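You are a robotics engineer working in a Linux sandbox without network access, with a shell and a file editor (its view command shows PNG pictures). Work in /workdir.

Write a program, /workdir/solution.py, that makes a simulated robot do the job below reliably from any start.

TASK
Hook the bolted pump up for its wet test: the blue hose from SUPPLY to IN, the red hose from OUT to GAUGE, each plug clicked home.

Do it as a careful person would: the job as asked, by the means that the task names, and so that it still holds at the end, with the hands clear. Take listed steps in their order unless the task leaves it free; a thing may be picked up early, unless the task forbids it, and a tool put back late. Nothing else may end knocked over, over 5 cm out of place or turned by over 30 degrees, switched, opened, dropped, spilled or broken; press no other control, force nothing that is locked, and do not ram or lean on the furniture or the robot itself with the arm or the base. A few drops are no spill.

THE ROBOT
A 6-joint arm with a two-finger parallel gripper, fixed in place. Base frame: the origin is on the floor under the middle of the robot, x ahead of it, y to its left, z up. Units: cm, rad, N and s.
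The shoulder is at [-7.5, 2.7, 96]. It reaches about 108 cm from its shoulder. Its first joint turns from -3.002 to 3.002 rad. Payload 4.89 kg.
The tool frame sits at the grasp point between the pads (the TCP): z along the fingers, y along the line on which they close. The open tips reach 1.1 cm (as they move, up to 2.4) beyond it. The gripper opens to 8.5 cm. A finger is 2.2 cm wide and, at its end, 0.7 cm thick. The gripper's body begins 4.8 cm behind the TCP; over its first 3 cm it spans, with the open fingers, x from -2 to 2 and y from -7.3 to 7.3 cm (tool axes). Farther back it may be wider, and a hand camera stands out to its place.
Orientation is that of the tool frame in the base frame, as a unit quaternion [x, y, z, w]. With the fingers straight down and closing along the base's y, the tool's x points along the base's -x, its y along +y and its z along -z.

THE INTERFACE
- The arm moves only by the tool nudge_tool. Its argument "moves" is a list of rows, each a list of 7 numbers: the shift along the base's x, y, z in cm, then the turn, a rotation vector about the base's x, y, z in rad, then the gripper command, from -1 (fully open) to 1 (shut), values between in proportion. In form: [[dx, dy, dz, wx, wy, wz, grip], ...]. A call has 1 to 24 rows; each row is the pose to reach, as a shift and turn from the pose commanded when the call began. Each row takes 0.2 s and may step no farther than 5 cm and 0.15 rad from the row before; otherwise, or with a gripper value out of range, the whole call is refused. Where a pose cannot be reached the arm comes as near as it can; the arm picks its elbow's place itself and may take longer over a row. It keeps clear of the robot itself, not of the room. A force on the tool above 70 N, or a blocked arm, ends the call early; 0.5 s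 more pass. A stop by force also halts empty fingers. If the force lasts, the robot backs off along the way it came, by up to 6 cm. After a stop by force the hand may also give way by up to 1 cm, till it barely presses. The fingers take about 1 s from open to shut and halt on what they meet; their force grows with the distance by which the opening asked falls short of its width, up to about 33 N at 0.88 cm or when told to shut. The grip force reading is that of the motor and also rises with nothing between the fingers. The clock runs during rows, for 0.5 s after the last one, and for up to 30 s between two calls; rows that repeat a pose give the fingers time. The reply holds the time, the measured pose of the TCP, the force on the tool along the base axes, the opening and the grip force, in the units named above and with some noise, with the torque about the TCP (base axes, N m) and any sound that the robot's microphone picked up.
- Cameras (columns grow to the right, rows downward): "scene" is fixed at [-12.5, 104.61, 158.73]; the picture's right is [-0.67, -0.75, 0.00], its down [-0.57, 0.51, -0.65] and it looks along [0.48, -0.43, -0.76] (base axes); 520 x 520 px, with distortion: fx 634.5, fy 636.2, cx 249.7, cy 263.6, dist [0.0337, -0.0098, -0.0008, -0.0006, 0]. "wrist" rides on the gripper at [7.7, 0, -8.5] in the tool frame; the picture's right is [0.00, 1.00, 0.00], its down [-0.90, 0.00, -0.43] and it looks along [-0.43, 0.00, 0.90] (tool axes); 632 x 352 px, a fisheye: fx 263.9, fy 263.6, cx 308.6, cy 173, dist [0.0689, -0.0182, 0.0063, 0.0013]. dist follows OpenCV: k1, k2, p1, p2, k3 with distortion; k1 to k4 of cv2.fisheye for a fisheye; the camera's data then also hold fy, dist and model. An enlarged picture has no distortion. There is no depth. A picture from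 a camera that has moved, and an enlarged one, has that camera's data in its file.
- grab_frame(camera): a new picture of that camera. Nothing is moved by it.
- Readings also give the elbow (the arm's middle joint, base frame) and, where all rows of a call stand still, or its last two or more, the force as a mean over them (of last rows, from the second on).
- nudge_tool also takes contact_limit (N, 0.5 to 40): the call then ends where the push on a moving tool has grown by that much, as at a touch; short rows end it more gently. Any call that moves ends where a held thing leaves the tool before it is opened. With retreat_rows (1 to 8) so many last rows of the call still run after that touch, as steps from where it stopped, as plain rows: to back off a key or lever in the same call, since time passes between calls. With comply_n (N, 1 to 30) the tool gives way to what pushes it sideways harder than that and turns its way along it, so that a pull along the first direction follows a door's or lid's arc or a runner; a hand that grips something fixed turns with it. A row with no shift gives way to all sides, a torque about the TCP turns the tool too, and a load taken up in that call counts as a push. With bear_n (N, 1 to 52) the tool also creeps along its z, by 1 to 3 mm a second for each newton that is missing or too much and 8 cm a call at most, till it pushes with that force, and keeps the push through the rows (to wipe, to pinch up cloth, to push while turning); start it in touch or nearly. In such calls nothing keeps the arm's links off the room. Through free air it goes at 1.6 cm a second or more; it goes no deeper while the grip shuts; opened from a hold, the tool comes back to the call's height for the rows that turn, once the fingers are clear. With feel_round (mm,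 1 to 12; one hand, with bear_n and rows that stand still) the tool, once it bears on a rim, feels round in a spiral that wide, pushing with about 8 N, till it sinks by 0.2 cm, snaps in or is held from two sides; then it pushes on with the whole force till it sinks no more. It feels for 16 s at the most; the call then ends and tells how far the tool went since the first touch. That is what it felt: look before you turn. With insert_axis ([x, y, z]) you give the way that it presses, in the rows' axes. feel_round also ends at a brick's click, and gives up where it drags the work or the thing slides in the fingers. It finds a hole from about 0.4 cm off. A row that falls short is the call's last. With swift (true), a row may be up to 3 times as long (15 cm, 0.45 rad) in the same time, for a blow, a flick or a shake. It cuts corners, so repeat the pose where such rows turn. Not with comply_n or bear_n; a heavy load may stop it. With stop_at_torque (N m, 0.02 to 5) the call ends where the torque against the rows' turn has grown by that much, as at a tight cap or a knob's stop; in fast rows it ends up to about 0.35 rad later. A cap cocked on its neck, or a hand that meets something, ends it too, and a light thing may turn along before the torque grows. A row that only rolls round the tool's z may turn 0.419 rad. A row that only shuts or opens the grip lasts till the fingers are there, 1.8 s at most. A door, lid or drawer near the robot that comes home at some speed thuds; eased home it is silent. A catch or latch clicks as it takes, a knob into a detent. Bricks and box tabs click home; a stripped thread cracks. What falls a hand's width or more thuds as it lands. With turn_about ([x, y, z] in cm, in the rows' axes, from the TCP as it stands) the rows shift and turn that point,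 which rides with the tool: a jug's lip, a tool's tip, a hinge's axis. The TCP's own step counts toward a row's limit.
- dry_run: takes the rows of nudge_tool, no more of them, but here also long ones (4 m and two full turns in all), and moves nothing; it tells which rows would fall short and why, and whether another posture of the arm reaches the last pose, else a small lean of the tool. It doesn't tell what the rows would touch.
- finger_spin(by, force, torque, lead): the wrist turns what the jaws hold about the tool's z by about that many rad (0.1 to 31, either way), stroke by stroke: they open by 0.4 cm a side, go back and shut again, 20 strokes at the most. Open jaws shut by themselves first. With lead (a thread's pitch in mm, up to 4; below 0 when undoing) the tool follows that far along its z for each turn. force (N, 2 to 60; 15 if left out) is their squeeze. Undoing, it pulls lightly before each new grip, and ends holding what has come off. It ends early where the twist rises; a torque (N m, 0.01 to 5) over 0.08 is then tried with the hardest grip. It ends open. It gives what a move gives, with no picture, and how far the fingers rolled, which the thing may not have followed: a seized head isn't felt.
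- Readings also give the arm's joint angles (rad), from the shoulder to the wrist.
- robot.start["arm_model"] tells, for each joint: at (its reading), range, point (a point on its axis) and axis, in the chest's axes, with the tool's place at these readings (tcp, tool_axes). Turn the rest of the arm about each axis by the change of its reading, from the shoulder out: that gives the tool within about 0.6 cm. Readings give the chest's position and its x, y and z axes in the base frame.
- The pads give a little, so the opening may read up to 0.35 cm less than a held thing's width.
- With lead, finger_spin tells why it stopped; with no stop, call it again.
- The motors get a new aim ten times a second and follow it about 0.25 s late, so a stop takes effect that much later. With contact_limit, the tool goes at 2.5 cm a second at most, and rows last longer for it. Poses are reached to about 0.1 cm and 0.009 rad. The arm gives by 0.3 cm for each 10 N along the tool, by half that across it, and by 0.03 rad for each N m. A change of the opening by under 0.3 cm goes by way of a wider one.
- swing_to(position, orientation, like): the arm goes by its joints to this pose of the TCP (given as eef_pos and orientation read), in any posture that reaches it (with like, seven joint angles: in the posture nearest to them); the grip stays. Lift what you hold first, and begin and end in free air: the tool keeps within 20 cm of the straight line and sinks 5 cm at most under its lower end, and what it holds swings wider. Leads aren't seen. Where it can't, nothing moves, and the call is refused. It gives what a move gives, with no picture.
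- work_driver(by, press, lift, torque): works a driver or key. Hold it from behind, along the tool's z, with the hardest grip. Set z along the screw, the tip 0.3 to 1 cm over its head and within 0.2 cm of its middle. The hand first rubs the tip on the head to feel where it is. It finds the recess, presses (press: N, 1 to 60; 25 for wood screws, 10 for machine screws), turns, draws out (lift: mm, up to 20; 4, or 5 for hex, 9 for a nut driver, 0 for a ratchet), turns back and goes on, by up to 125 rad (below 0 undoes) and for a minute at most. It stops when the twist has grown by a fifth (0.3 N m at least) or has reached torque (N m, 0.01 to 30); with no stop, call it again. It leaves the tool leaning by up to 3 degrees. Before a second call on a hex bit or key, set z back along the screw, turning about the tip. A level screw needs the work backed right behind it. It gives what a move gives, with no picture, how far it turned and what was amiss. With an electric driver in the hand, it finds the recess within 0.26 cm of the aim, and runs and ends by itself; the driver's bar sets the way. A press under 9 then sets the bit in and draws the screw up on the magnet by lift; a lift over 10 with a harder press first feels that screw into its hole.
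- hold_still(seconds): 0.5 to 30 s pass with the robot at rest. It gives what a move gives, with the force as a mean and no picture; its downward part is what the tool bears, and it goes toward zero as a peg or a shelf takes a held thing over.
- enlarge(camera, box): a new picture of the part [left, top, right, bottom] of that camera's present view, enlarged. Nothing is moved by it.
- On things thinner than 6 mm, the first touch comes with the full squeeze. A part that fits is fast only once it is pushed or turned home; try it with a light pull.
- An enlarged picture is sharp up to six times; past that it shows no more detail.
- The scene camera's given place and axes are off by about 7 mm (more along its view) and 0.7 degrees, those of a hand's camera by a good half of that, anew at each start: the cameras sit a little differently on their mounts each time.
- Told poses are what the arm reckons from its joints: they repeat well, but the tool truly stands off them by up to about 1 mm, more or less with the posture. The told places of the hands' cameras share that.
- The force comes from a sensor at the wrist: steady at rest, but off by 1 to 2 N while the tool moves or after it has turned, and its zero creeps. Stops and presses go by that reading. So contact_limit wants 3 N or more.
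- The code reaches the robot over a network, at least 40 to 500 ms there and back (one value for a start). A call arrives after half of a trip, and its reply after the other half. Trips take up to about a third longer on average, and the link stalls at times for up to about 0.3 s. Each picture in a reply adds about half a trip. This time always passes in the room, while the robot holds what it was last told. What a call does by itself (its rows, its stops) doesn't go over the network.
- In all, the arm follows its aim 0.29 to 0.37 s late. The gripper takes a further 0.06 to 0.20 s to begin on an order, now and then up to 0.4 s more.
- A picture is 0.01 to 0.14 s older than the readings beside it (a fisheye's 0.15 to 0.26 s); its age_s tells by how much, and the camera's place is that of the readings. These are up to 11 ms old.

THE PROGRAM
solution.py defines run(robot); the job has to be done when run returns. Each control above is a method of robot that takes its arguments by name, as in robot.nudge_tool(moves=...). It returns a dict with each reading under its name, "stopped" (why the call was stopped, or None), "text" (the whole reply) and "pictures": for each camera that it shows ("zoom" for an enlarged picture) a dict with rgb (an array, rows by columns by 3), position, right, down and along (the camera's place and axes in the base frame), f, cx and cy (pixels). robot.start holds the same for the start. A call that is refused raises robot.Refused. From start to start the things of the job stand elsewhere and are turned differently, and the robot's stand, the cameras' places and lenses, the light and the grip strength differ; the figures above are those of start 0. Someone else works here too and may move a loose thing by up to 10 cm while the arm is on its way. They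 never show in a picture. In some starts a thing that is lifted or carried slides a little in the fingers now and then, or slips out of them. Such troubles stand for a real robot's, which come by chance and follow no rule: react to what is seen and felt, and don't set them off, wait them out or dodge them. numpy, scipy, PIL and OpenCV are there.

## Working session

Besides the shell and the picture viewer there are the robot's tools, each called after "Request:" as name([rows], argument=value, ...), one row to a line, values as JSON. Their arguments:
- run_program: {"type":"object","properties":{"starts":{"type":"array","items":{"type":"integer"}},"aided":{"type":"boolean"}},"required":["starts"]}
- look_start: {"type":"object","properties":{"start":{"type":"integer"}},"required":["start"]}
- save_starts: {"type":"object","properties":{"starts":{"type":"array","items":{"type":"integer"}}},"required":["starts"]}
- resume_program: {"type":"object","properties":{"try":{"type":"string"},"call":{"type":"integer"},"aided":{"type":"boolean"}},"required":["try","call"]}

Start 0 reads:
time_s: 0.0
eef_pos: [2.71, 52.3, 104.96]
orientation: [0.0, 1.0, 0.0, 0.0]
force: [0.0, 0.0, 0.0]
ft_torque: [0.0, 0.0, 0.0]
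gripper_width: 8.53
gripper_force: 0.0
joint angles: [1.375, 0.061, 0.0, 1.749, 1.81, 1.571, 1.375]
elbow: [5.79, 2.7, 138.41]
chest position: [0.0, -0.0, 96.0]
chest axes: [[1.0, 0.0, 0.0], [0.0, 1.0, 0.0], [0.0, 0.0, 1.0]]
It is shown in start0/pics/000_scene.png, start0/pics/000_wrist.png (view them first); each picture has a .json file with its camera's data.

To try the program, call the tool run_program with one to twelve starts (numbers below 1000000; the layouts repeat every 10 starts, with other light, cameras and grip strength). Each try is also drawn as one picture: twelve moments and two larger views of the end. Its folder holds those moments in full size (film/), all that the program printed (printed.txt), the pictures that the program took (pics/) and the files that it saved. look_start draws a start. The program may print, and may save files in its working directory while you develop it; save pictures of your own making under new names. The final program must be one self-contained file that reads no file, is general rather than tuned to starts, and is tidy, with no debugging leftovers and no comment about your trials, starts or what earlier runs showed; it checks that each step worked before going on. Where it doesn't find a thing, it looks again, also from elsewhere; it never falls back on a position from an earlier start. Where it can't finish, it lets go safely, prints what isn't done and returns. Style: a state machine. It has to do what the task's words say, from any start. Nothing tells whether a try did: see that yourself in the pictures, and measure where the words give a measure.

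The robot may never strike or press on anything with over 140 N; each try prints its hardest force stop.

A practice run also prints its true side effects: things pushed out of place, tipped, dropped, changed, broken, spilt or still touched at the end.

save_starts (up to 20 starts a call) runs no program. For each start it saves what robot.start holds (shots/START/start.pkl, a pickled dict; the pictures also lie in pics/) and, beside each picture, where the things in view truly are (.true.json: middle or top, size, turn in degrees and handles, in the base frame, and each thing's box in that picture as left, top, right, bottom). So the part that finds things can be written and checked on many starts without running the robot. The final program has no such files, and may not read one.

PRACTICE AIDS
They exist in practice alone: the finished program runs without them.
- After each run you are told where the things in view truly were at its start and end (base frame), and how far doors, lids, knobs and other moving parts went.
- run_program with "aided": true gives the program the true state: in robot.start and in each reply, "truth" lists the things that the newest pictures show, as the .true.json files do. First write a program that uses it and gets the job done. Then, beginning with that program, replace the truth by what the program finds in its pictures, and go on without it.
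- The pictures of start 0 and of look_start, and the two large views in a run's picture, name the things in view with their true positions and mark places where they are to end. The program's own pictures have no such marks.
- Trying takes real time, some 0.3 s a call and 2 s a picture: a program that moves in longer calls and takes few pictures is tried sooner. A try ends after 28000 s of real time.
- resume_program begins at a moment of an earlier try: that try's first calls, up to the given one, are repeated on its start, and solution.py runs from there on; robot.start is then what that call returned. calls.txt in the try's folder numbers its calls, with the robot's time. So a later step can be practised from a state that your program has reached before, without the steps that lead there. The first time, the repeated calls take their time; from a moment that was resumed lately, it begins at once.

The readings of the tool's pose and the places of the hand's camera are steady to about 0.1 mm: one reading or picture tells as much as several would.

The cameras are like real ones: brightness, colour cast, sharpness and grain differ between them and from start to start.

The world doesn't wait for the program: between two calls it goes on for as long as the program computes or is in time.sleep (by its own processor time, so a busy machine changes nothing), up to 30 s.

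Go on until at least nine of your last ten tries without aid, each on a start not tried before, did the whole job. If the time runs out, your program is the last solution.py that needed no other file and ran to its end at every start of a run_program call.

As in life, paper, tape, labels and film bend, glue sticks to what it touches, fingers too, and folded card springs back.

```bash
cd /workdir; ls -laR . | head -50; cat start0/pics/*.json; nproc; python3 -V
```

```text
.:
total 16
drwxr-xr-x  4 agent agent 4096 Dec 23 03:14 .
drwxr-xr-x 22 root  root  4096 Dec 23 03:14 ..
drwxr-xr-x  2 agent agent 4096 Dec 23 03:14 pics
drwxr-xr-x  3 agent agent 4096 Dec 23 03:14 start0

./pics:
total 8
drwxr-xr-x 2 agent agent 4096 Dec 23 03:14 .
drwxr-xr-x 4 agent agent 4096 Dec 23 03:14 ..

./start0:
total 12
drwxr-xr-x 3 agent agent 4096 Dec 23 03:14 .
drwxr-xr-x 4 agent agent 4096 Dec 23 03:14 ..
drwxr-xr-x 2 agent agent 4096 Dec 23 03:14 pics

./start0/pics:
total 760
drwxr-xr-x 2 agent agent   4096 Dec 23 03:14 .
drwxr-xr-x 3 agent agent   4096 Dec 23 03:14 ..
-rw-r--r-- 1 agent agent    278 Jan  1  1970 000_scene.json
-rw-r--r-- 1 agent agent 435397 Jan  1  1970 000_scene.png
-rw-r--r-- 1 agent agent    269 Jan  1  1970 000_wrist.json
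-rw-r--r-- 1 agent agent 322585 Jan  1  1970 000_wrist.png
{"position": [-12.5, 104.61, 158.73], "right": [-0.6654, -0.7464, 0.0], "down": [-0.5682, 0.5066, -0.6485], "along": [0.4841, -0.4315, -0.7612], "f": 634.5, "cx": 249.7, "cy": 263.6, "fy": 636.2, "dist": [0.0337, -0.0098, -0.0008, -0.0006, 0], "model": "radial", "age_s": 0.025}{"position": [-4.95, 52.28, 113.41], "right": [-0.0007, 1.0, 0.0006], "down": [0.9026, 0.0005, 0.4303], "along": [0.4303, 0.0008, -0.9026], "f": 263.9, "cx": 308.6, "cy": 173.0, "fy": 263.6, "dist": [0.0689, -0.0182, 0.0063, 0.0013], "model": "fisheye", "age_s": 0.236}2
Python 3.13.15
```

View /workdir/start0/pics/000_scene.png

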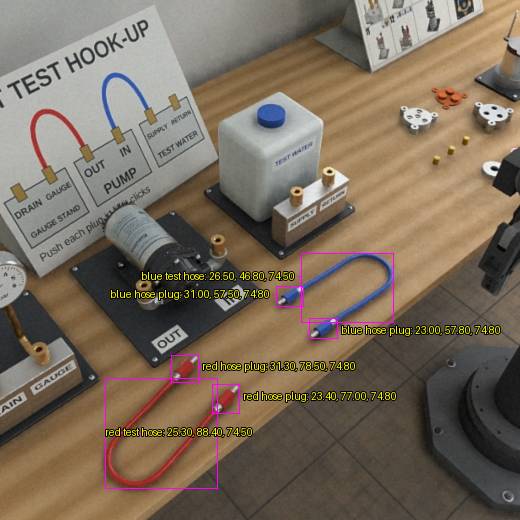

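View /workdir/start0/pics/000_wrist.png

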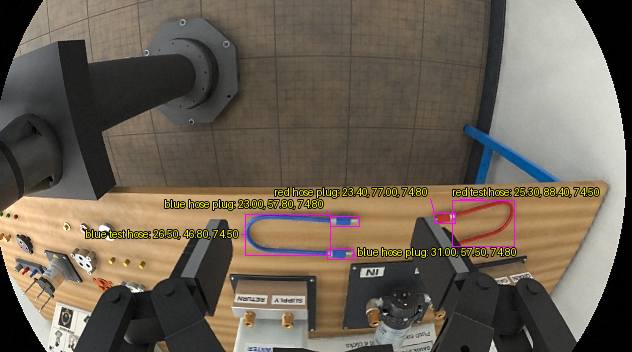

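Request:
save_starts(starts=[0,1,2,3,4,5,6,7,8,9,10,11,12,13,14,15,16,17,18,19])

```text
shots/0: start.pkl, pics/000_scene.true.json, pics/000_wrist.true.json
shots/1: start.pkl, pics/000_scene.true.json, pics/000_wrist.true.json
shots/2: start.pkl, pics/000_scene.true.json, pics/000_wrist.true.json
shots/3: start.pkl, pics/000_scene.true.json, pics/000_wrist.true.json
shots/4: start.pkl, pics/000_scene.true.json, pics/000_wrist.true.json
shots/5: start.pkl, pics/000_scene.true.json, pics/000_wrist.true.json
shots/6: start.pkl, pics/000_scene.true.json, pics/000_wrist.true.json
shots/7: start.pkl, pics/000_scene.true.json, pics/000_wrist.true.json
shots/8: start.pkl, pics/000_scene.true.json, pics/000_wrist.true.json
shots/9: start.pkl, pics/000_scene.true.json, pics/000_wrist.true.json
shots/10: start.pkl, pics/000_scene.true.json, pics/000_wrist.true.json
shots/11: start.pkl, pics/000_scene.true.json, pics/000_wrist.true.json
shots/12: start.pkl, pics/000_scene.true.json, pics/000_wrist.true.json
shots/13: start.pkl, pics/000_scene.true.json, pics/000_wrist.true.json
shots/14: start.pkl, pics/000_scene.true.json, pics/000_wrist.true.json
shots/15: start.pkl, pics/000_scene.true.json, pics/000_wrist.true.json
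shots/16: start.pkl, pics/000_scene.true.json, pics/000_wrist.true.json
shots/17: start.pkl, pics/000_scene.true.json, pics/000_wrist.true.json
shots/18: start.pkl, pics/000_scene.true.json, pics/000_wrist.true.json
shots/19: start.pkl, pics/000_scene.true.json, pics/000_wrist.true.json
```

```bash
cd /workdir; ls -R shots | head -30; cat shots/0/pics/*true.json; pip list 2>/dev/null; free -g
```

```text
shots:
0
1
10
11
12
13
14
15
16
17
18
19
2
3
4
5
6
7
8
9

shots/0:
pics
start.pkl

shots/0/pics:
000_scene.json
000_scene.png
000_scene.true.json
{"time_s": 0.0, "things": [{"name": "blue test hose", "centre": [26.5, 46.8, 74.5], "corners": [[23.3, 41.2, 74.4], [29.2, 41.0, 74.4], [30.9, 55.0, 74.8], [22.9, 55.3, 74.8]], "top_z": 74.8, "box": [301, 253, 393, 322]}, {"name": "blue hose plug", "centre": [23.0, 57.8, 74.8], "size": [1.6, 1.8, 5.0], "yaw": 7.0, "tilt": 90, "foot_top_z": [74.0, 75.6], "box": [309, 318, 337, 338]}, {"name": "blue hose plug", "centre": [31.0, 57.5, 74.8], "size": [1.6, 1.8, 5.0], "yaw": 8.0, "tilt": 90, "foot_top_z": [74.0, 75.6], "box": [276, 286, 303, 306]}, {"name": "red test hose", "centre": [25.3, 88.4, 74.5], "corners": [[21.3, 93.5, 74.4], [22.9, 79.5, 74.8], [30.8, 80.9, 74.8], [27.2, 94.6, 74.4]], "top_z": 74.8, "box": [105, 378, 217, 488]}, {"name": "red hose plug", "centre": [23.4, 77.0, 74.8], "size": [1.6, 1.8, 5.0], "yaw": 21.0, "tilt": 90, "foot_top_z": [74.0, 75.6], "box": [212, 384, 239, 413]}, {"name": "red hose plug", "centre": [31.3, 78.5, 74.8], "size": [1.6, 1.8, 5.0], "yaw": 21.0, "tilt": 90, "foot_top_z": [74.0, 75.6], "box": [171, 355, 198, 382]}]}{"time_s": 0.0, "things": [{"name": "blue test hose", "centre": [26.5, 46.8, 74.5], "corners": [[23.3, 41.2, 74.4], [29.2, 41.0, 74.4], [30.9, 55.0, 74.8], [22.9, 55.3, 74.8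]], "top_z": 74.8, "box": [245, 214, 330, 255]}, {"name": "blue hose plug", "centre": [23.0, 57.8, 74.8], "size": [1.6, 1.8, 5.0], "yaw": 7.0, "tilt": 90, "foot_top_z": [74.0, 75.6], "box": [330, 216, 359, 226]}, {"name": "blue hose plug", "centre": [31.0, 57.5, 74.8], "size": [1.6, 1.8, 5.0], "yaw": 8.0, "tilt": 90, "foot_top_z": [74.0, 75.6], "box": [327, 249, 353, 259]}, {"name": "red test hose", "centre": [25.3, 88.4, 74.5], "corners": [[21.3, 93.5, 74.4], [22.9, 79.5, 74.8], [30.8, 80.9, 74.8], [27.2, 94.6, 74.4]], "top_z": 74.8, "box": [452, 200, 514, 246]}, {"name": "red hose plug", "centre": [23.4, 77.0, 74.8], "size": [1.6, 1.8, 5.0], "yaw": 21.0, "tilt": 90, "foot_top_z": [74.0, 75.6], "box": [434, 213, 455, 223]}, {"name": "red hose plug", "centre": [31.3, 78.5, 74.8], "size": [1.6, 1.8, 5.0], "yaw": 21.0, "tilt": 90, "foot_top_z": [74.0, 75.6]}]}               total        used        free      shared  buff/cache   available
Mem:               3           0           3           0           0           3
Swap:              0           0           0
```

```bash
cd /workdir; mkdir -p v; cat > m1.py <<'E'
import pickle,numpy as np,json,cv2
from PIL import Image
S=[pickle.load(open(f'shots/{i}/start.pkl','rb')) for i in range(20)]
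print(S[0].keys())
for k,v in S[0].items():
    if k!='pictures': print(k,v)
print({k:v for k,v in S[0]['pictures']['scene'].items() if k!='rgb'})
for i,s in enumerate(S):
    print(i,s['eef_pos'],s['orientation'],s.get('joint angles'),s.get('chest position'),s['pictures']['scene']['position'],s['pictures']['scene']['along'],s['pictures']['scene']['rgb'].shape,s['pictures']['wrist']['rgb'].shape)
    t=json.load(open(f'shots/{i}/pics/000_scene.true.json'))
    for th in t['things']: print('    ',th['name'],th['centre'],th.get('yaw'))
for j in range(3):
    ims=[S[i]['pictures']['scene']['rgb'] for i in range(j*6,j*6+6)]
    Image.fromarray(np.vstack([np.hstack(ims[:3]),np.hstack(ims[3:])])).save(f'v/scenes{j}.png')
ims=[S[i]['pictures']['wrist']['rgb'] for i in range(10)]
Image.fromarray(np.vstack([np.hstack(ims[2*k:2*k+2]) for k in range(5)])).save('v/wrists.png')
print(cv2.__version__)
E
python3 m1.py
```

```text
dict_keys(['stopped', 'text', 'time_s', 'eef_pos', 'orientation', 'force', 'ft_torque', 'gripper_width', 'gripper_force', 'joint angles', 'elbow', 'chest position', 'chest axes', 'pictures', 'arm_model'])
stopped None
text time_s: 0.0
eef_pos: [2.71, 52.3, 104.96]
orientation: [0.0, 1.0, 0.0, 0.0]
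force: [0.0, 0.0, 0.0]
ft_torque: [0.0, 0.0, 0.0]
gripper_width: 8.53
gripper_force: 0.0
joint angles: [1.375, 0.061, 0.0, 1.749, 1.81, 1.571, 1.375]
elbow: [5.79, 2.7, 138.41]
chest position: [0.0, -0.0, 96.0]
chest axes: [[1.0, 0.0, 0.0], [0.0, 1.0, 0.0], [0.0, 0.0, 1.0]]
time_s 0.0
eef_pos [2.71, 52.3, 104.96]
orientation [0.0, 1.0, 0.0, 0.0]
force [0.0, 0.0, 0.0]
ft_torque [0.0, 0.0, 0.0]
gripper_width 8.53
gripper_force 0.0
joint angles [1.375, 0.061, 0.0, 1.749, 1.81, 1.571, 1.375]
elbow [5.79, 2.7, 138.41]
chest position [0.0, -0.0, 96.0]
chest axes [[1.0, 0.0, 0.0], [0.0, 1.0, 0.0], [0.0, 0.0, 1.0]]
arm_model {'at': [1.37497, 0.06074, 0.0, 1.74899, 1.80973, 1.57097, 1.37497], 'range': [[-2.96706, 2.96706], [-1.65806, 1.95477], [0.0, 0.0], [0.03491, 2.86234], [-1.15192, 4.76475], [-2.96706, 2.96706], [-3.05433, 3.05433]], 'point': [[6.0, 0.0, 0.0], [-7.54, 2.69, 0.0], [-7.54, 2.69, 0.0], [5.82, 2.67, 42.42], [13.23, 40.03, 33.14], [0.77, 42.5, 33.14], [2.72, 52.31, 23.14]], 'axis': [[0.0, 0.0, 1.0], [-0.9809, 0.1946, 0.0], [0.0, 0.0, 0.0], [-0.9809, 0.1946, 0.0], [0.9809, -0.1946, 0.0], [-0.1946, -0.9809, 0.0001], [0.0001, -0.0001, -1.0]], 'slides': [False, False, False, False, False, False, False], 'tcp': [2.72, 52.31, 8.94], 'tool_axes': [[-1.0, 0.0, -0.0001], [0.0, 1.0, -0.0001], [0.0001, -0.0001, -1.0]]}
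{'position': array([-12.5 , 104.61, 158.73]), 'right': array([-0.6654, -0.7464,  0.    ]), 'down': array([-0.5682,  0.5066, -0.6485]), 'along': array([ 0.4841, -0.4315, -0.7612]), 'f': 634.5, 'cx': 249.7, 'cy': 263.6, 'fy': 636.2, 'dist': array([ 0.0337, -0.0098, -0.0008, -0.0006,  0.    ]), 'model': 'radial', 'age_s': 0.025}
0 [2.71, 52.3, 104.96] [0.0, 1.0, 0.0, 0.0] [1.375, 0.061, 0.0, 1.749, 1.81, 1.571, 1.375] [0.0, -0.0, 96.0] [-12.5  104.61 158.73] [ 0.4841 -0.4315 -0.7612] (520, 520, 3) (352, 632, 3)
     blue test hose [26.5, 46.8, 74.5] None
     blue hose plug [23.0, 57.8, 74.8] 7.0
     blue hose plug [31.0, 57.5, 74.8] 8.0
     red test hose [25.3, 88.4, 74.5] None
     red hose plug [23.4, 77.0, 74.8] 21.0
     red hose plug [31.3, 78.5, 74.8] 21.0
1 [37.55, 49.38, 107.9] [0.0, 1.0, 0.0, 0.0] [0.771, 0.195, 0.0, 1.518, 1.712, 1.571, 0.771] [0.01, -0.0, 96.0] [ -4.97 112.26 148.63] [ 0.407  -0.6226 -0.6684] (520, 520, 3) (352, 632, 3)
     blue test hose [34.0, 33.1, 74.5] None
     blue hose plug [27.3, 40.8, 74.8] 48.0
     blue hose plug [33.8, 45.5, 74.8] 50.0
     red test hose [22.1, 74.0, 74.5] None
     red hose plug [22.8, 62.5, 74.8] 34.0
     red hose plug [30.1, 65.7, 74.8] 34.0
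2 [18.77, 40.43, 110.57] [0.0, 1.0, 0.0, 0.0] [0.944, -0.209, 0.0, 1.854, 1.642, 1.571, 0.944] [0.0, 0.01, 96.0] [ 28.78   1.21 151.93] [ 0.2153  0.6559 -0.7235] (520, 520, 3) (352, 632, 3)
     blue test hose [37.9, 38.7, 74.5] None
     blue hose plug [30.7, 47.5, 74.8] 37.0
     blue hose plug [38.1, 50.4, 74.8] 38.0
     red test hose [36.7, 89.4, 74.5] None
     red hose plug [28.9, 80.8, 74.8] -12.0
     red hose plug [36.3, 77.8, 74.8] -12.0
3 [28.27, 44.81, 112.84] [0.0, 1.0, 0.0, 0.0] [0.84, -0.023, 0.0, 1.63, 1.607, 1.571, 0.84] [0.01, -0.0, 96.0] [-24.28  17.7  142.71] [ 0.5899  0.5813 -0.5604] (520, 520, 3) (352, 632, 3)
     blue test hose [31.6, 48.8, 74.5] None
     blue hose plug [23.0, 56.7, 74.8] 37.0
     blue hose plug [30.1, 60.3, 74.8] 38.0
     red test hose [29.5, 80.7, 74.5] None
     red hose plug [22.3, 71.6, 74.8] -8.0
     red hose plug [29.9, 69.1, 74.8] -8.0
4 [51.36, 28.33, 105.11] [0.0, 1.0, 0.0, 0.0] [0.305, 0.086, 0.0, 1.717, 1.803, 1.571, 0.305] [-0.01, 0.01, 96.01] [ 14.33  36.92 178.35] [ 0.2037  0.2055 -0.9572] (520, 520, 3) (352, 632, 3)
     blue test hose [31.1, 32.8, 74.5] None
     blue hose plug [26.9, 43.6, 74.8] 11.0
     blue hose plug [34.9, 43.8, 74.8] 12.0
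     red test hose [28.7, 77.5, 74.5] None
     red hose plug [23.6, 67.1, 74.8] 4.0
     red hose plug [31.5, 66.2, 74.8] 4.0
     piston [37.0, 2.4, 74.8] -90.0
5 [1.58, 47.68, 104.11] [0.0, 1.0, 0.0, 0.0] [1.379, -0.045, 0.0, 1.878, 1.833, 1.571, 1.379] [0.0, 0.01, 96.01] [ 17.05 120.92 161.45] [ 0.2037 -0.5697 -0.7962] (520, 520, 3) (352, 632, 3)
     blue test hose [27.0, 49.2, 74.5] None
     blue hose plug [28.6, 60.6, 74.8] -20.0
     blue hose plug [35.6, 56.9, 74.8] -17.0
     red test hose [29.2, 88.7, 74.5] None
     red hose plug [26.3, 77.5, 74.8] 16.0
     red hose plug [34.2, 78.3, 74.8] 16.0
6 [48.89, 28.52, 109.67] [0.0, 1.0, 0.0, 0.0] [0.323, 0.019, 0.0, 1.67, 1.689, 1.571, 0.323] [0.0, -0.02, 96.0] [ 10.52 110.66 153.14] [ 0.36   -0.573  -0.7363] (520, 520, 3) (352, 632, 3)
     blue test hose [37.1, 47.8, 74.5] None
     blue hose plug [31.5, 57.9, 74.8] 19.0
     blue hose plug [39.4, 59.2, 74.8] 20.0
     red test hose [36.2, 90.7, 74.5] None
     red hose plug [36.6, 79.1, 74.8] 32.0
     red hose plug [44.0, 82.1, 74.8] 32.0
     piston [47.0, 2.4, 74.8] -90.0
7 [6.02, 44.94, 112.39] [0.0, 1.0, -0.001, 0.0] [1.267, -0.147, 0.0, 1.754, 1.606, 1.571, 1.267] [0.01, 0.0, 95.99] [  2.41 104.31 156.13] [ 0.4005 -0.4901 -0.7743] (520, 520, 3) (352, 632, 3)
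     blue test hose [42.1, 27.8, 74.5] None
     blue hose plug [36.3, 37.4, 74.8] 11.0
     blue hose plug [44.0, 39.6, 74.8] 26.0
     red test hose [33.6, 90.3, 74.5] None
     red hose plug [34.2, 78.7, 74.8] 33.0
     red hose plug [41.6, 81.9, 74.8] 34.0
8 [31.23, 33.81, 109.7] [0.0, 1.0, 0.0, 0.0] [0.606, -0.215, 0.0, 1.878, 1.665, 1.571, 0.606] [0.01, 0.0, 96.03] [ 19.85 104.29 162.91] [ 0.2993 -0.4743 -0.8279] (520, 520, 3) (352, 632, 3)
     blue test hose [46.6, 28.4, 74.5] None
     blue hose plug [41.4, 38.8, 74.8] 16.0
     blue hose plug [49.4, 39.7, 74.8] 17.0
     red test hose [39.2, 82.9, 74.5] None
     red hose plug [41.1, 71.4, 74.8] 40.0
     red hose plug [48.1, 75.4, 74.8] 40.0
9 [-3.59, 45.14, 109.64] [0.0, 1.0, 0.001, 0.0] [1.485, -0.113, 0.0, 1.796, 1.684, 1.571, 1.485] [-0.01, -0.03, 96.0] [ 16.45  -0.32 157.23] [ 0.2332  0.6212 -0.7481] (520, 520, 3) (352, 632, 3)
     blue test hose [31.0, 35.6, 74.5] None
     blue hose plug [26.9, 46.4, 74.8] 10.0
     blue hose plug [34.9, 46.5, 74.8] 11.0
     red test hose [30.6, 84.0, 74.5] None
     red hose plug [27.6, 72.8, 74.8] 15.0
     red hose plug [35.5, 73.5, 74.8] 16.0
10 [44.83, 18.12, 107.75] [0.0, 1.0, 0.0, 0.0] [0.119, -0.192, 0.0, 1.909, 1.719, 1.571, 0.119] [-0.02, -0.01, 96.0] [ 15.33 106.26 164.65] [ 0.2152 -0.5388 -0.8145] (520, 520, 3) (352, 632, 3)
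     blue test hose [26.5, 46.8, 74.5] None
     blue hose plug [23.0, 57.8, 74.8] 7.0
     blue hose plug [31.0, 57.5, 74.8] 8.0
     red test hose [25.3, 88.4, 74.5] None
     red hose plug [23.4, 77.0, 74.8] 21.0
     red hose plug [31.3, 78.5, 74.8] 21.0
     piston [37.0, 12.4, 74.8] -90.0
     piston [37.0, 7.7, 74.8] -90.0
     valve plate [48.7, 5.0, 74.7] -90.0
     wobble plate [28.0, 6.0, 74.6] -90.0
     drive housing [38.7, -7.0, 75.2] -90.0
     diaphragm [49.7, -7.0, 74.5] -90.0
11 [34.55, 26.69, 108.7] [0.0, 1.0, 0.0, 0.0] [0.401, -0.293, 0.0, 1.962, 1.667, 1.571, 0.401] [-0.02, 0.0, 96.0] [ 12.3  108.92 158.14] [ 0.2409 -0.616  -0.75  ] (520, 520, 3) (352, 632, 3)
     blue test hose [34.0, 33.1, 74.5] None
     blue hose plug [27.3, 40.8, 74.8] 48.0
     blue hose plug [33.8, 45.5, 74.8] 50.0
     red test hose [22.1, 74.0, 74.5] None
     red hose plug [22.8, 62.5, 74.8] 34.0
     red hose plug [30.1, 65.7, 74.8] 34.0
     piston [37.0, 2.4, 74.8] -90.0
     piston [37.0, -2.3, 74.8] -90.0
12 [-11.16, 61.46, 106.68] [-0.001, 1.0, 0.001, 0.0] [1.632, 0.325, 0.0, 1.386, 1.712, 1.571, 1.628] [0.01, -0.02, 95.99] [ 19.07   6.05 164.55] [ 0.1674  0.585  -0.7936] (520, 520, 3) (352, 632, 3)
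     blue test hose [37.9, 38.7, 74.5] None
     blue hose plug [30.7, 47.5, 74.8] 37.0
     blue hose plug [38.1, 50.5, 74.8] 38.0
     red test hose [36.6, 89.4, 74.5] None
     red hose plug [28.8, 80.8, 74.8] -12.0
     red hose plug [36.3, 77.8, 74.8] -12.0
13 [12.31, 61.14, 105.32] [0.0, 1.0, 0.0, 0.0] [1.248, 0.274, 0.0, 1.487, 1.761, 1.571, 1.248] [-0.01, 0.02, 96.0] [  8.5   -4.32 142.7 ] [ 0.3616  0.7287 -0.5816] (520, 520, 3) (352, 632, 3)
     blue test hose [31.6, 48.9, 74.5] None
     blue hose plug [23.0, 56.7, 74.8] 37.0
     blue hose plug [30.1, 60.4, 74.8] 38.0
     red test hose [29.5, 80.7, 74.5] None
     red hose plug [22.3, 71.6, 74.8] -8.0
     red hose plug [29.9, 69.1, 74.8] -8.0
14 [44.31, 45.21, 103.85] [0.0, 1.0, 0.0, 0.0] [0.639, 0.229, 0.0, 1.583, 1.812, 1.571, 0.639] [0.01, -0.01, 96.01] [ -7.18  23.64 163.62] [ 0.3641  0.4275 -0.8274] (520, 520, 3) (352, 632, 3)
     blue test hose [31.1, 32.8, 74.5] None
     blue hose plug [26.9, 43.6, 74.8] 11.0
     blue hose plug [34.9, 43.8, 74.8] 12.0
     red test hose [28.7, 77.5, 74.5] None
     red hose plug [23.6, 67.1, 74.8] 4.0
     red hose plug [31.5, 66.2, 74.8] 4.0
     hook-up chart [73.9, 66.2, 87.3] -92.0
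15 [-11.0, 42.91, 105.5] [-0.001, 1.0, -0.001, -0.001] [1.653, -0.096, 0.0, 1.887, 1.791, 1.569, 1.651] [-0.0, -0.0, 95.99] [ -1.53 120.04 166.91] [ 0.3573 -0.5206 -0.7754] (520, 520, 3) (352, 632, 3)
     blue test hose [26.9, 49.2, 74.5] None
     blue hose plug [28.5, 60.7, 74.8] -20.0
     blue hose plug [35.6, 56.9, 74.8] -17.0
     red test hose [29.2, 88.7, 74.5] None
     red hose plug [26.2, 77.5, 74.8] 16.0
     red hose plug [34.2, 78.3, 74.8] 16.0
16 [-5.06, 55.41, 104.66] [-0.001, 1.0, 0.001, 0.0] [1.529, 0.159, 0.0, 1.646, 1.806, 1.571, 1.525] [0.01, 0.0, 95.99] [ 18.55   9.28 164.09] [ 0.2375  0.5375 -0.8091] (520, 520, 3) (352, 632, 3)
     blue test hose [37.1, 47.8, 74.5] None
     blue hose plug [31.5, 57.9, 74.8] 19.0
     blue hose plug [39.4, 59.2, 74.8] 20.0
     red test hose [36.2, 90.7, 74.5] None
     red hose plug [36.6, 79.1, 74.8] 32.0
     red hose plug [44.0, 82.1, 74.8] 32.0
17 [44.01, 42.65, 111.52] [0.0, 1.0, 0.0, 0.0] [0.606, 0.15, 0.0, 1.478, 1.63, 1.571, 0.606] [0.01, -0.01, 96.0] [ 31.15 108.72 161.28] [ 0.1261 -0.5131 -0.849 ] (520, 520, 3) (352, 632, 3)
     blue test hose [42.1, 27.8, 74.5] None
     blue hose plug [36.3, 37.4, 74.8] 11.0
     blue hose plug [44.0, 39.6, 74.8] 26.0
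     red test hose [33.6, 90.3, 74.5] None
     red hose plug [34.2, 78.7, 74.8] 33.0
     red hose plug [41.6, 81.9, 74.8] 34.0
18 [20.46, 45.39, 103.27] [0.0, 1.0, 0.0, 0.0] [0.977, -0.045, 0.0, 1.901, 1.854, 1.571, 0.977] [0.01, -0.0, 96.0] [ 34.36 109.23 163.4 ] [ 0.172  -0.5259 -0.833 ] (520, 520, 3) (352, 632, 3)
     blue test hose [46.6, 28.4, 74.5] None
     blue hose plug [41.4, 38.8, 74.8] 16.0
     blue hose plug [49.4, 39.7, 74.8] 17.0
     red test hose [39.2, 82.9, 74.5] None
     red hose plug [41.1, 71.4, 74.8] 40.0
     red hose plug [48.1, 75.4, 74.8] 40.0
19 [56.52, 23.76, 105.16] [0.0, 1.0, 0.0, 0.0] [0.197, 0.141, 0.0, 1.655, 1.796, 1.571, 0.197] [0.01, -0.0, 96.01] [ -8.2  108.62 151.37] [ 0.4971 -0.5534 -0.6683] (520, 520, 3) (352, 632, 3)
     blue test hose [31.0, 35.6, 74.5] None
     blue hose plug [26.9, 46.4, 74.8] 10.0
     blue hose plug [34.9, 46.5, 74.8] 11.0
     red test hose [30.6, 84.0, 74.5] None
     red hose plug [27.6, 72.8, 74.8] 15.0
     red hose plug [35.5, 73.5, 74.8] 16.0
     piston [42.0, 2.4, 74.8] -90.0
     valve plate [53.7, -5.0, 74.7] -90.0
     piston [42.0, -2.3, 74.8] -90.0
4.12.0
```

View /workdir/v/scenes0.png

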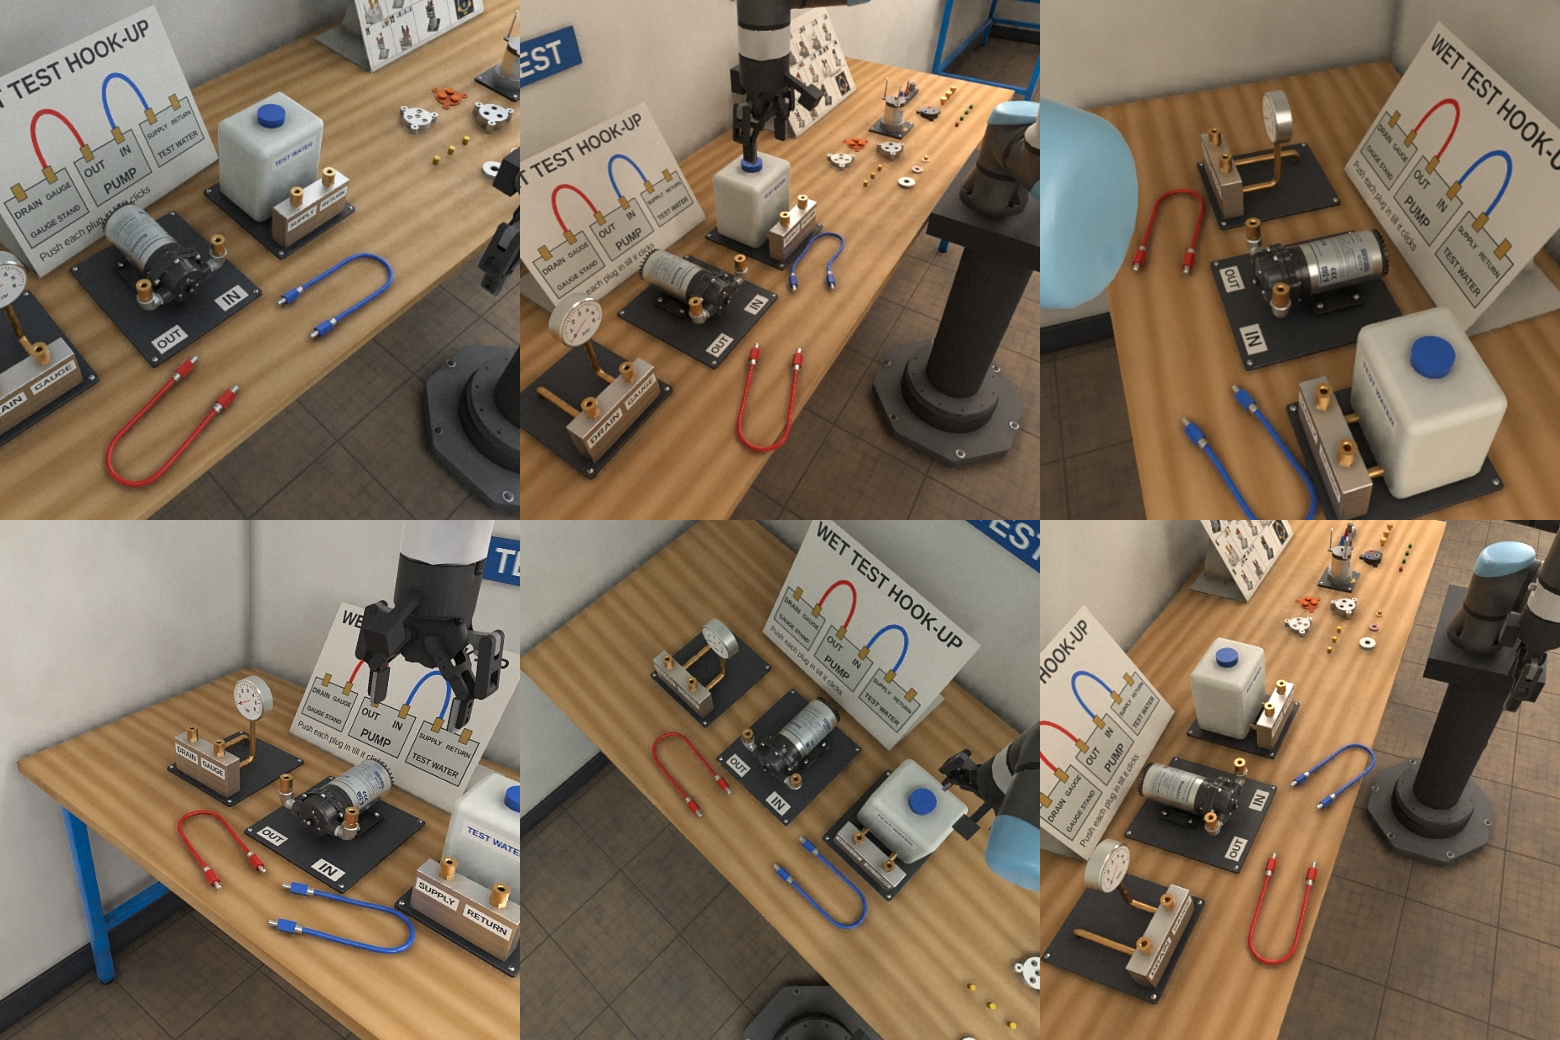

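View /workdir/v/scenes1.png

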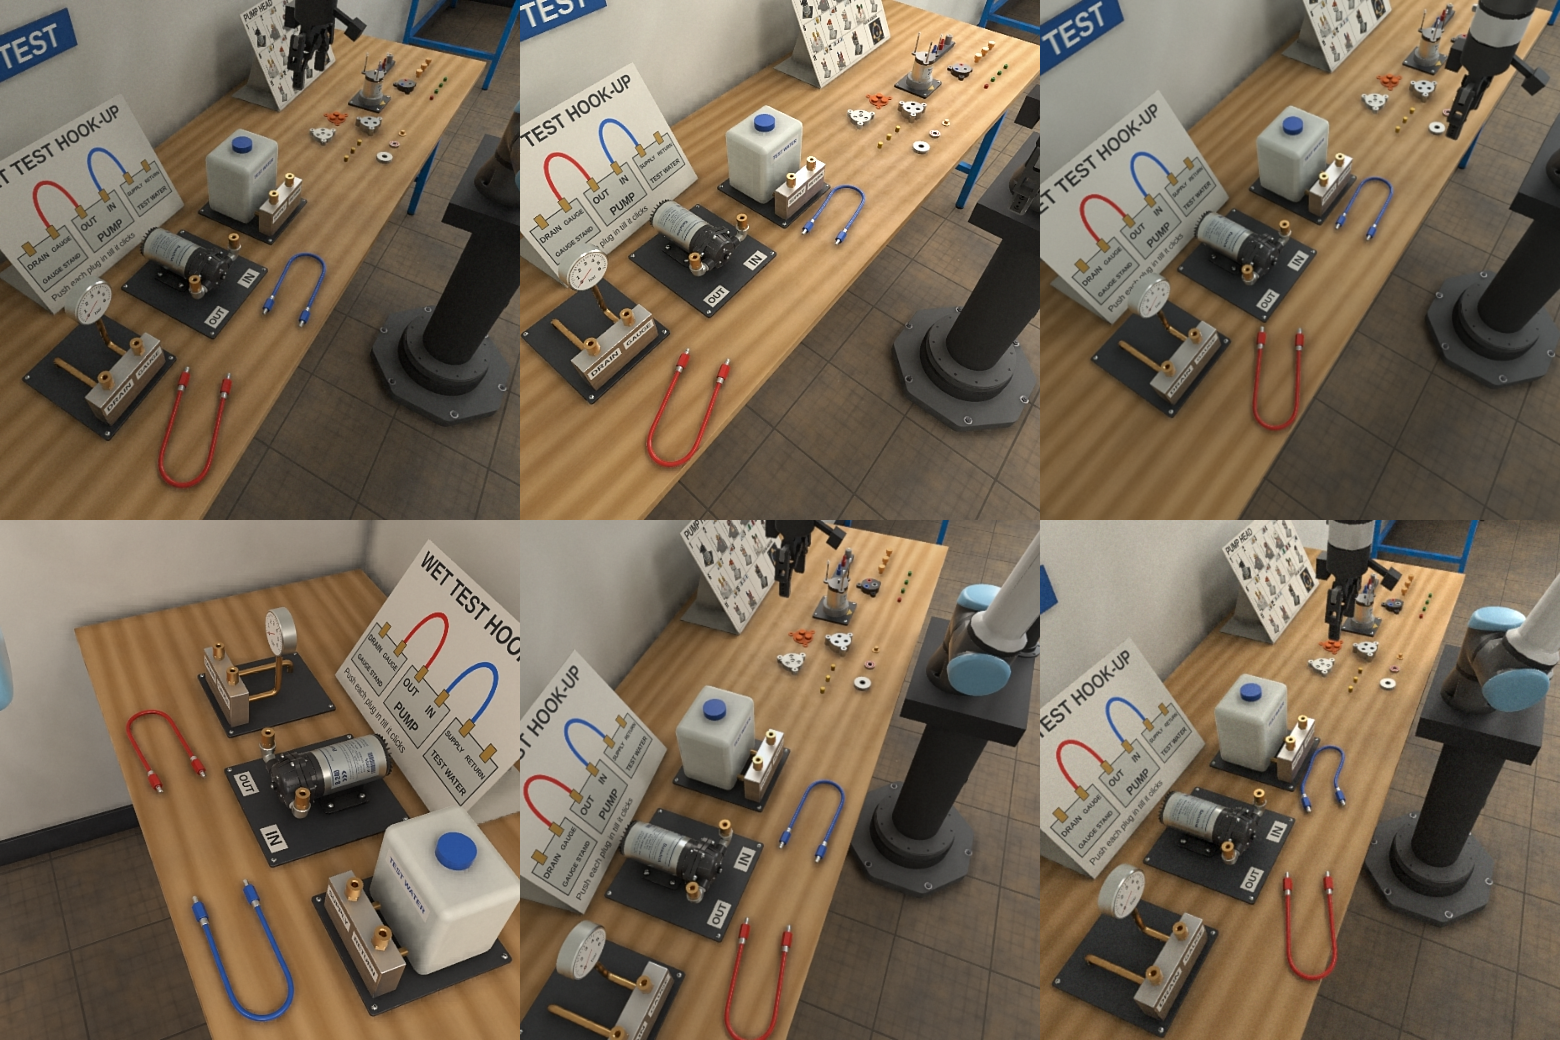

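View /workdir/v/scenes2.png

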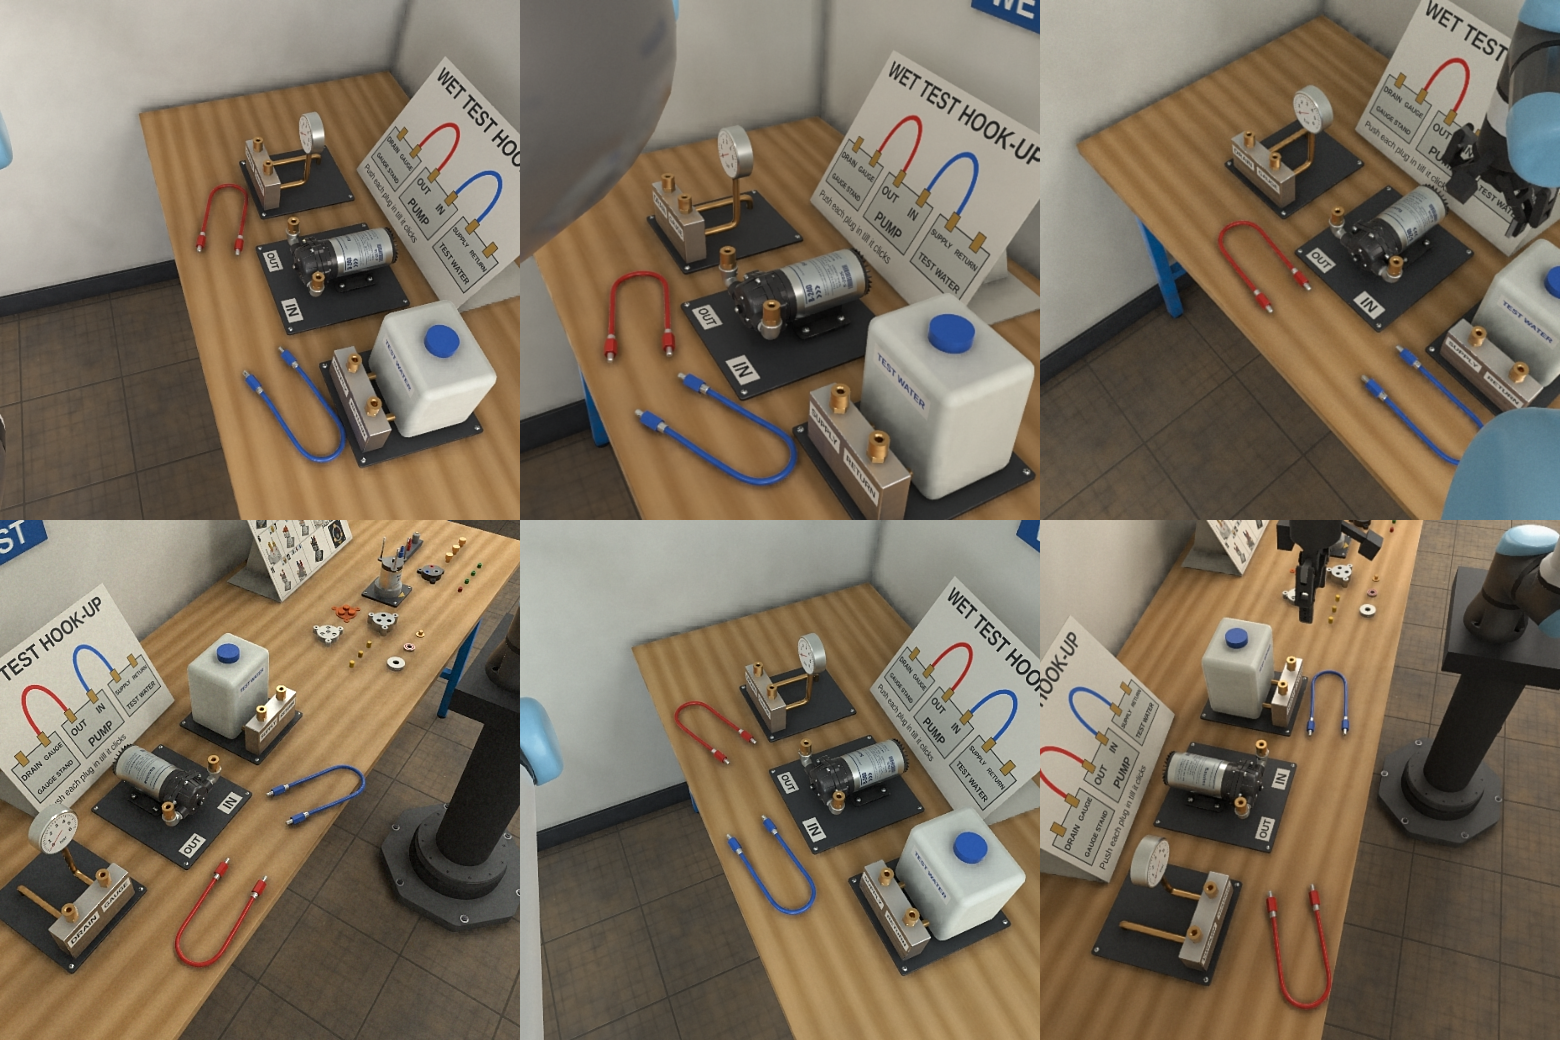

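View /workdir/v/wrists.png

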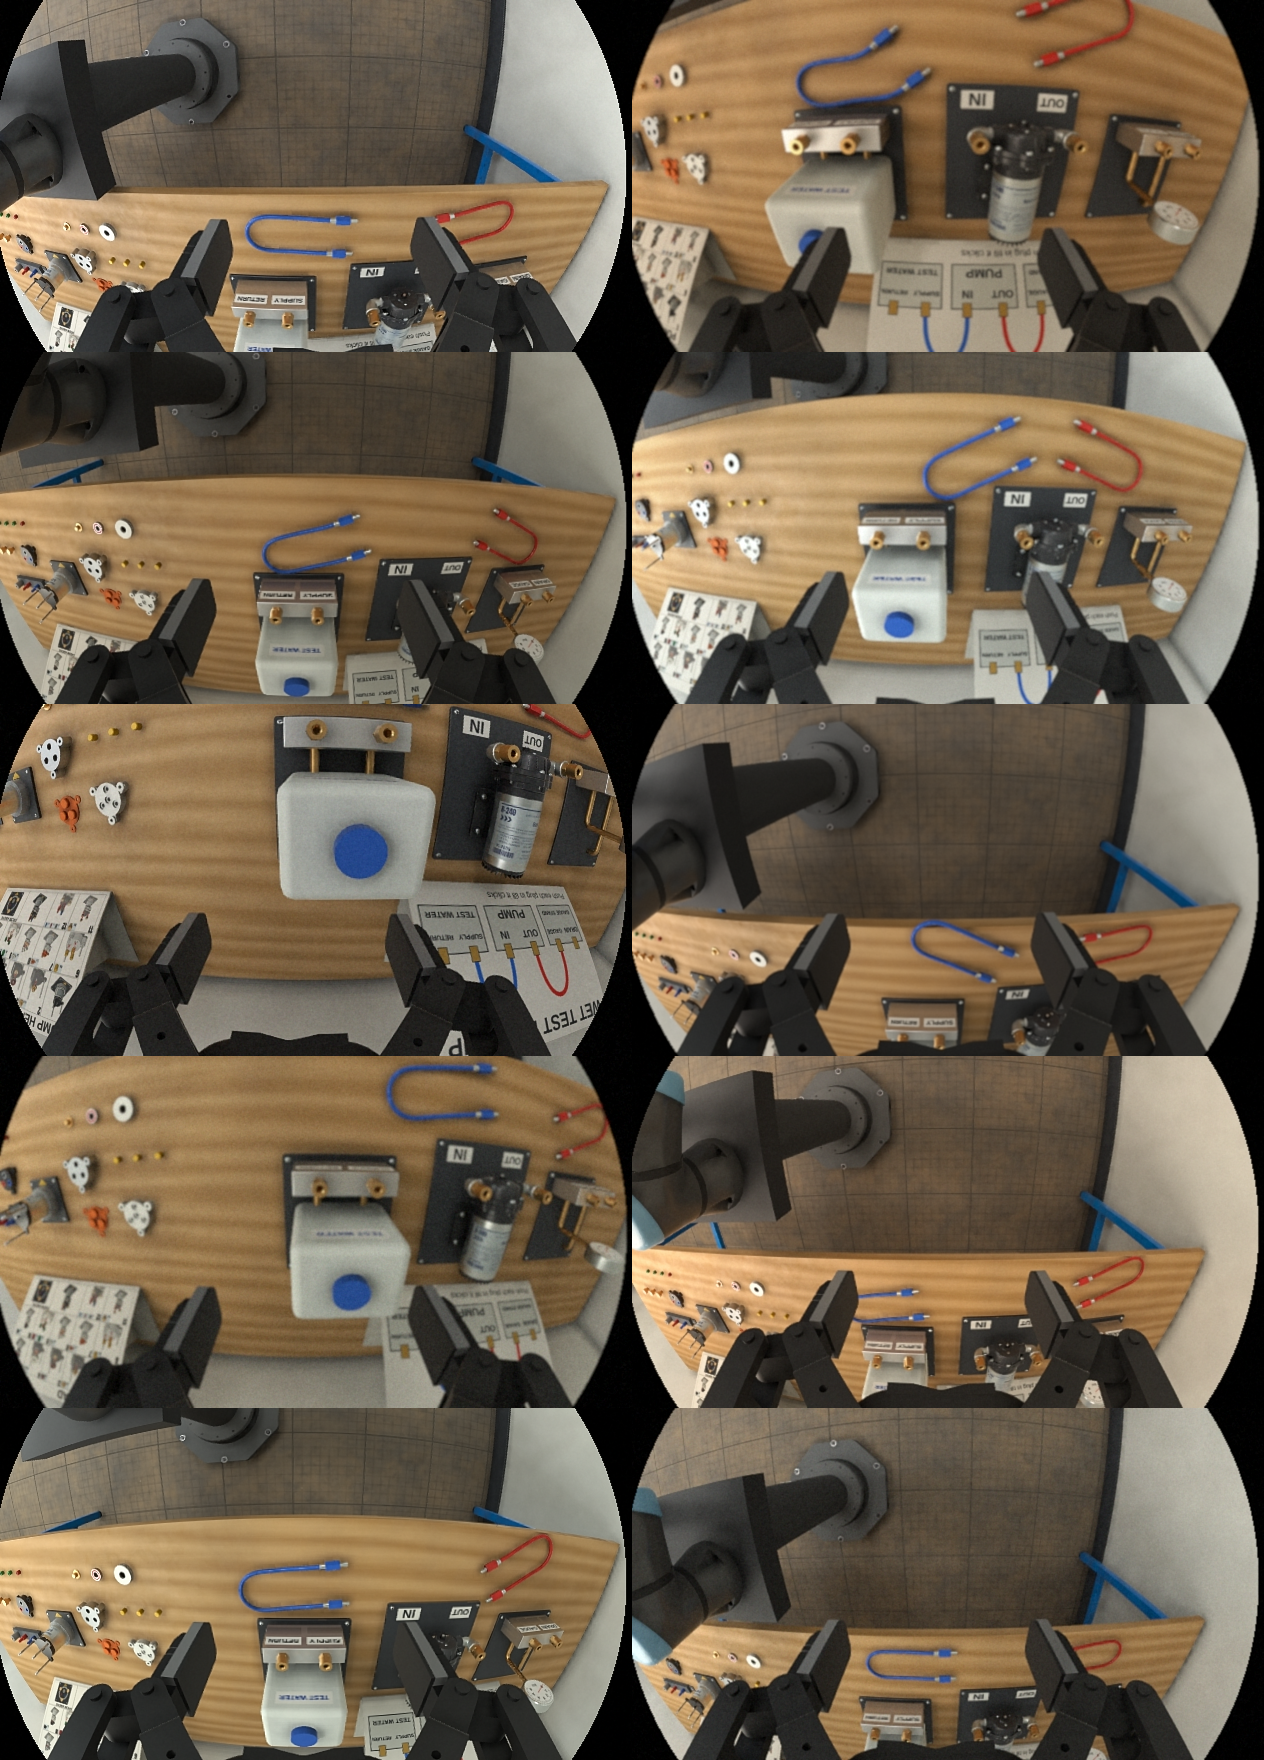

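```bash
cd /workdir; cat > base.py <<'E'
import numpy as np, cv2, pickle
from scipy.spatial.transform import Rotation as Rot

def unit(v):
    v=np.asarray(v,float); return v/np.linalg.norm(v)
DOWN=Rot.from_quat([0,1,0,0]).as_matrix()
def rot(v): return Rot.from_rotvec(v).as_matrix()
class Arm:
    def __init__(s,robot,grip=-1):
        s.r=robot; s.last=robot.start
        s.p=np.array(robot.start['eef_pos'],float); s.R=Rot.from_quat(robot.start['orientation']).as_matrix(); s.g=grip
        s.n=0
    def meas(s): return np.array(s.last['eef_pos']),Rot.from_quat(s.last['orientation']).as_matrix()
    def path(s,poses,v=3.0,w=0.12,hold=1,**kw):
        pts=[];p,R=s.p,s.R
        for (p1,R1) in poses:
            p1=np.array(p1,float)
            rv=Rot.from_matrix(R1@R.T).as_rotvec()
            n=max(1,int(np.ceil(max(np.linalg.norm(p1-p)/v,np.linalg.norm(rv)/w))))
            pts+=[(p+(p1-p)*k/n,rot(rv*k/n)@R) for k in range(1,n+1)]
            p,R=p1,R1
        pts+=[pts[-1]]*hold
        while pts:
            ch,pts=pts[:24],pts[24:]
            rows=[[*map(float,q-s.p),*map(float,Rot.from_matrix(Q@s.R.T).as_rotvec()),float(s.g)] for q,Q in ch]
            s.last=s.r.nudge_tool(moves=rows,**kw)
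            if s.last['stopped']:
                print('STOP',s.last['text']); s.p,s.R=s.meas(); return s.last
            s.p,s.R=ch[-1]
        return s.last
    def go(s,p,R=None,**kw): return s.path([(p,s.R if R is None else R)],**kw)
    def grip(s,g,hold=2):
        s.g=g; return s.go(s.p,hold=hold)
    def save(s,name,o): pickle.dump(o,open(name+'.pkl','wb'))
E
cat > e1.py <<'E'
def run(robot):
    a=Arm(robot)
    r=a.go([30,60,105],DOWN,hold=3); print(r['text'],r.keys(),list(r['pictures'])); a.save('a0',r)
    R=rot([np.pi/4,0,0])@rot([0,0,-np.pi/2])@DOWN
    print(R)
    r=a.go([31,57.5,80],R,hold=3); print(r['text']); a.save('a1',r)
    r=robot.enlarge(camera='wrist',box=[240,150,380,290]); print(r['text'],{k:v for k,v in r['pictures']['zoom'].items() if k!='rgb'},r['pictures']['zoom']['rgb'].shape); a.save('a2',r)
    r=robot.enlarge(camera='scene',box=[180,210,260,290]); a.save('a3',r)
    r=robot.enlarge(camera='scene',box=[165,345,245,425]); a.save('a4',r)
    r=robot.enlarge(camera='scene',box=[270,160,355,245]); a.save('a5',r)
    r=a.go([31,57.5,95],R)
    r=a.go([45,57.5,92],rot([0,0.2,0])@DOWN,hold=3); print(r['text']); a.save('a6',r)
    r=robot.enlarge(camera='wrist',box=[140,0,492,352]); a.save('a7',r)
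    r=robot.grab_frame(camera='wrist'); print(r['text'],r.keys())
    print(robot.dry_run(moves=[[0,40,0,0,0,0,-1],[0,80,0,0,0,0,-1]]))
E
cat base.py e1.py > solution.py
```

```text
(no output)
```

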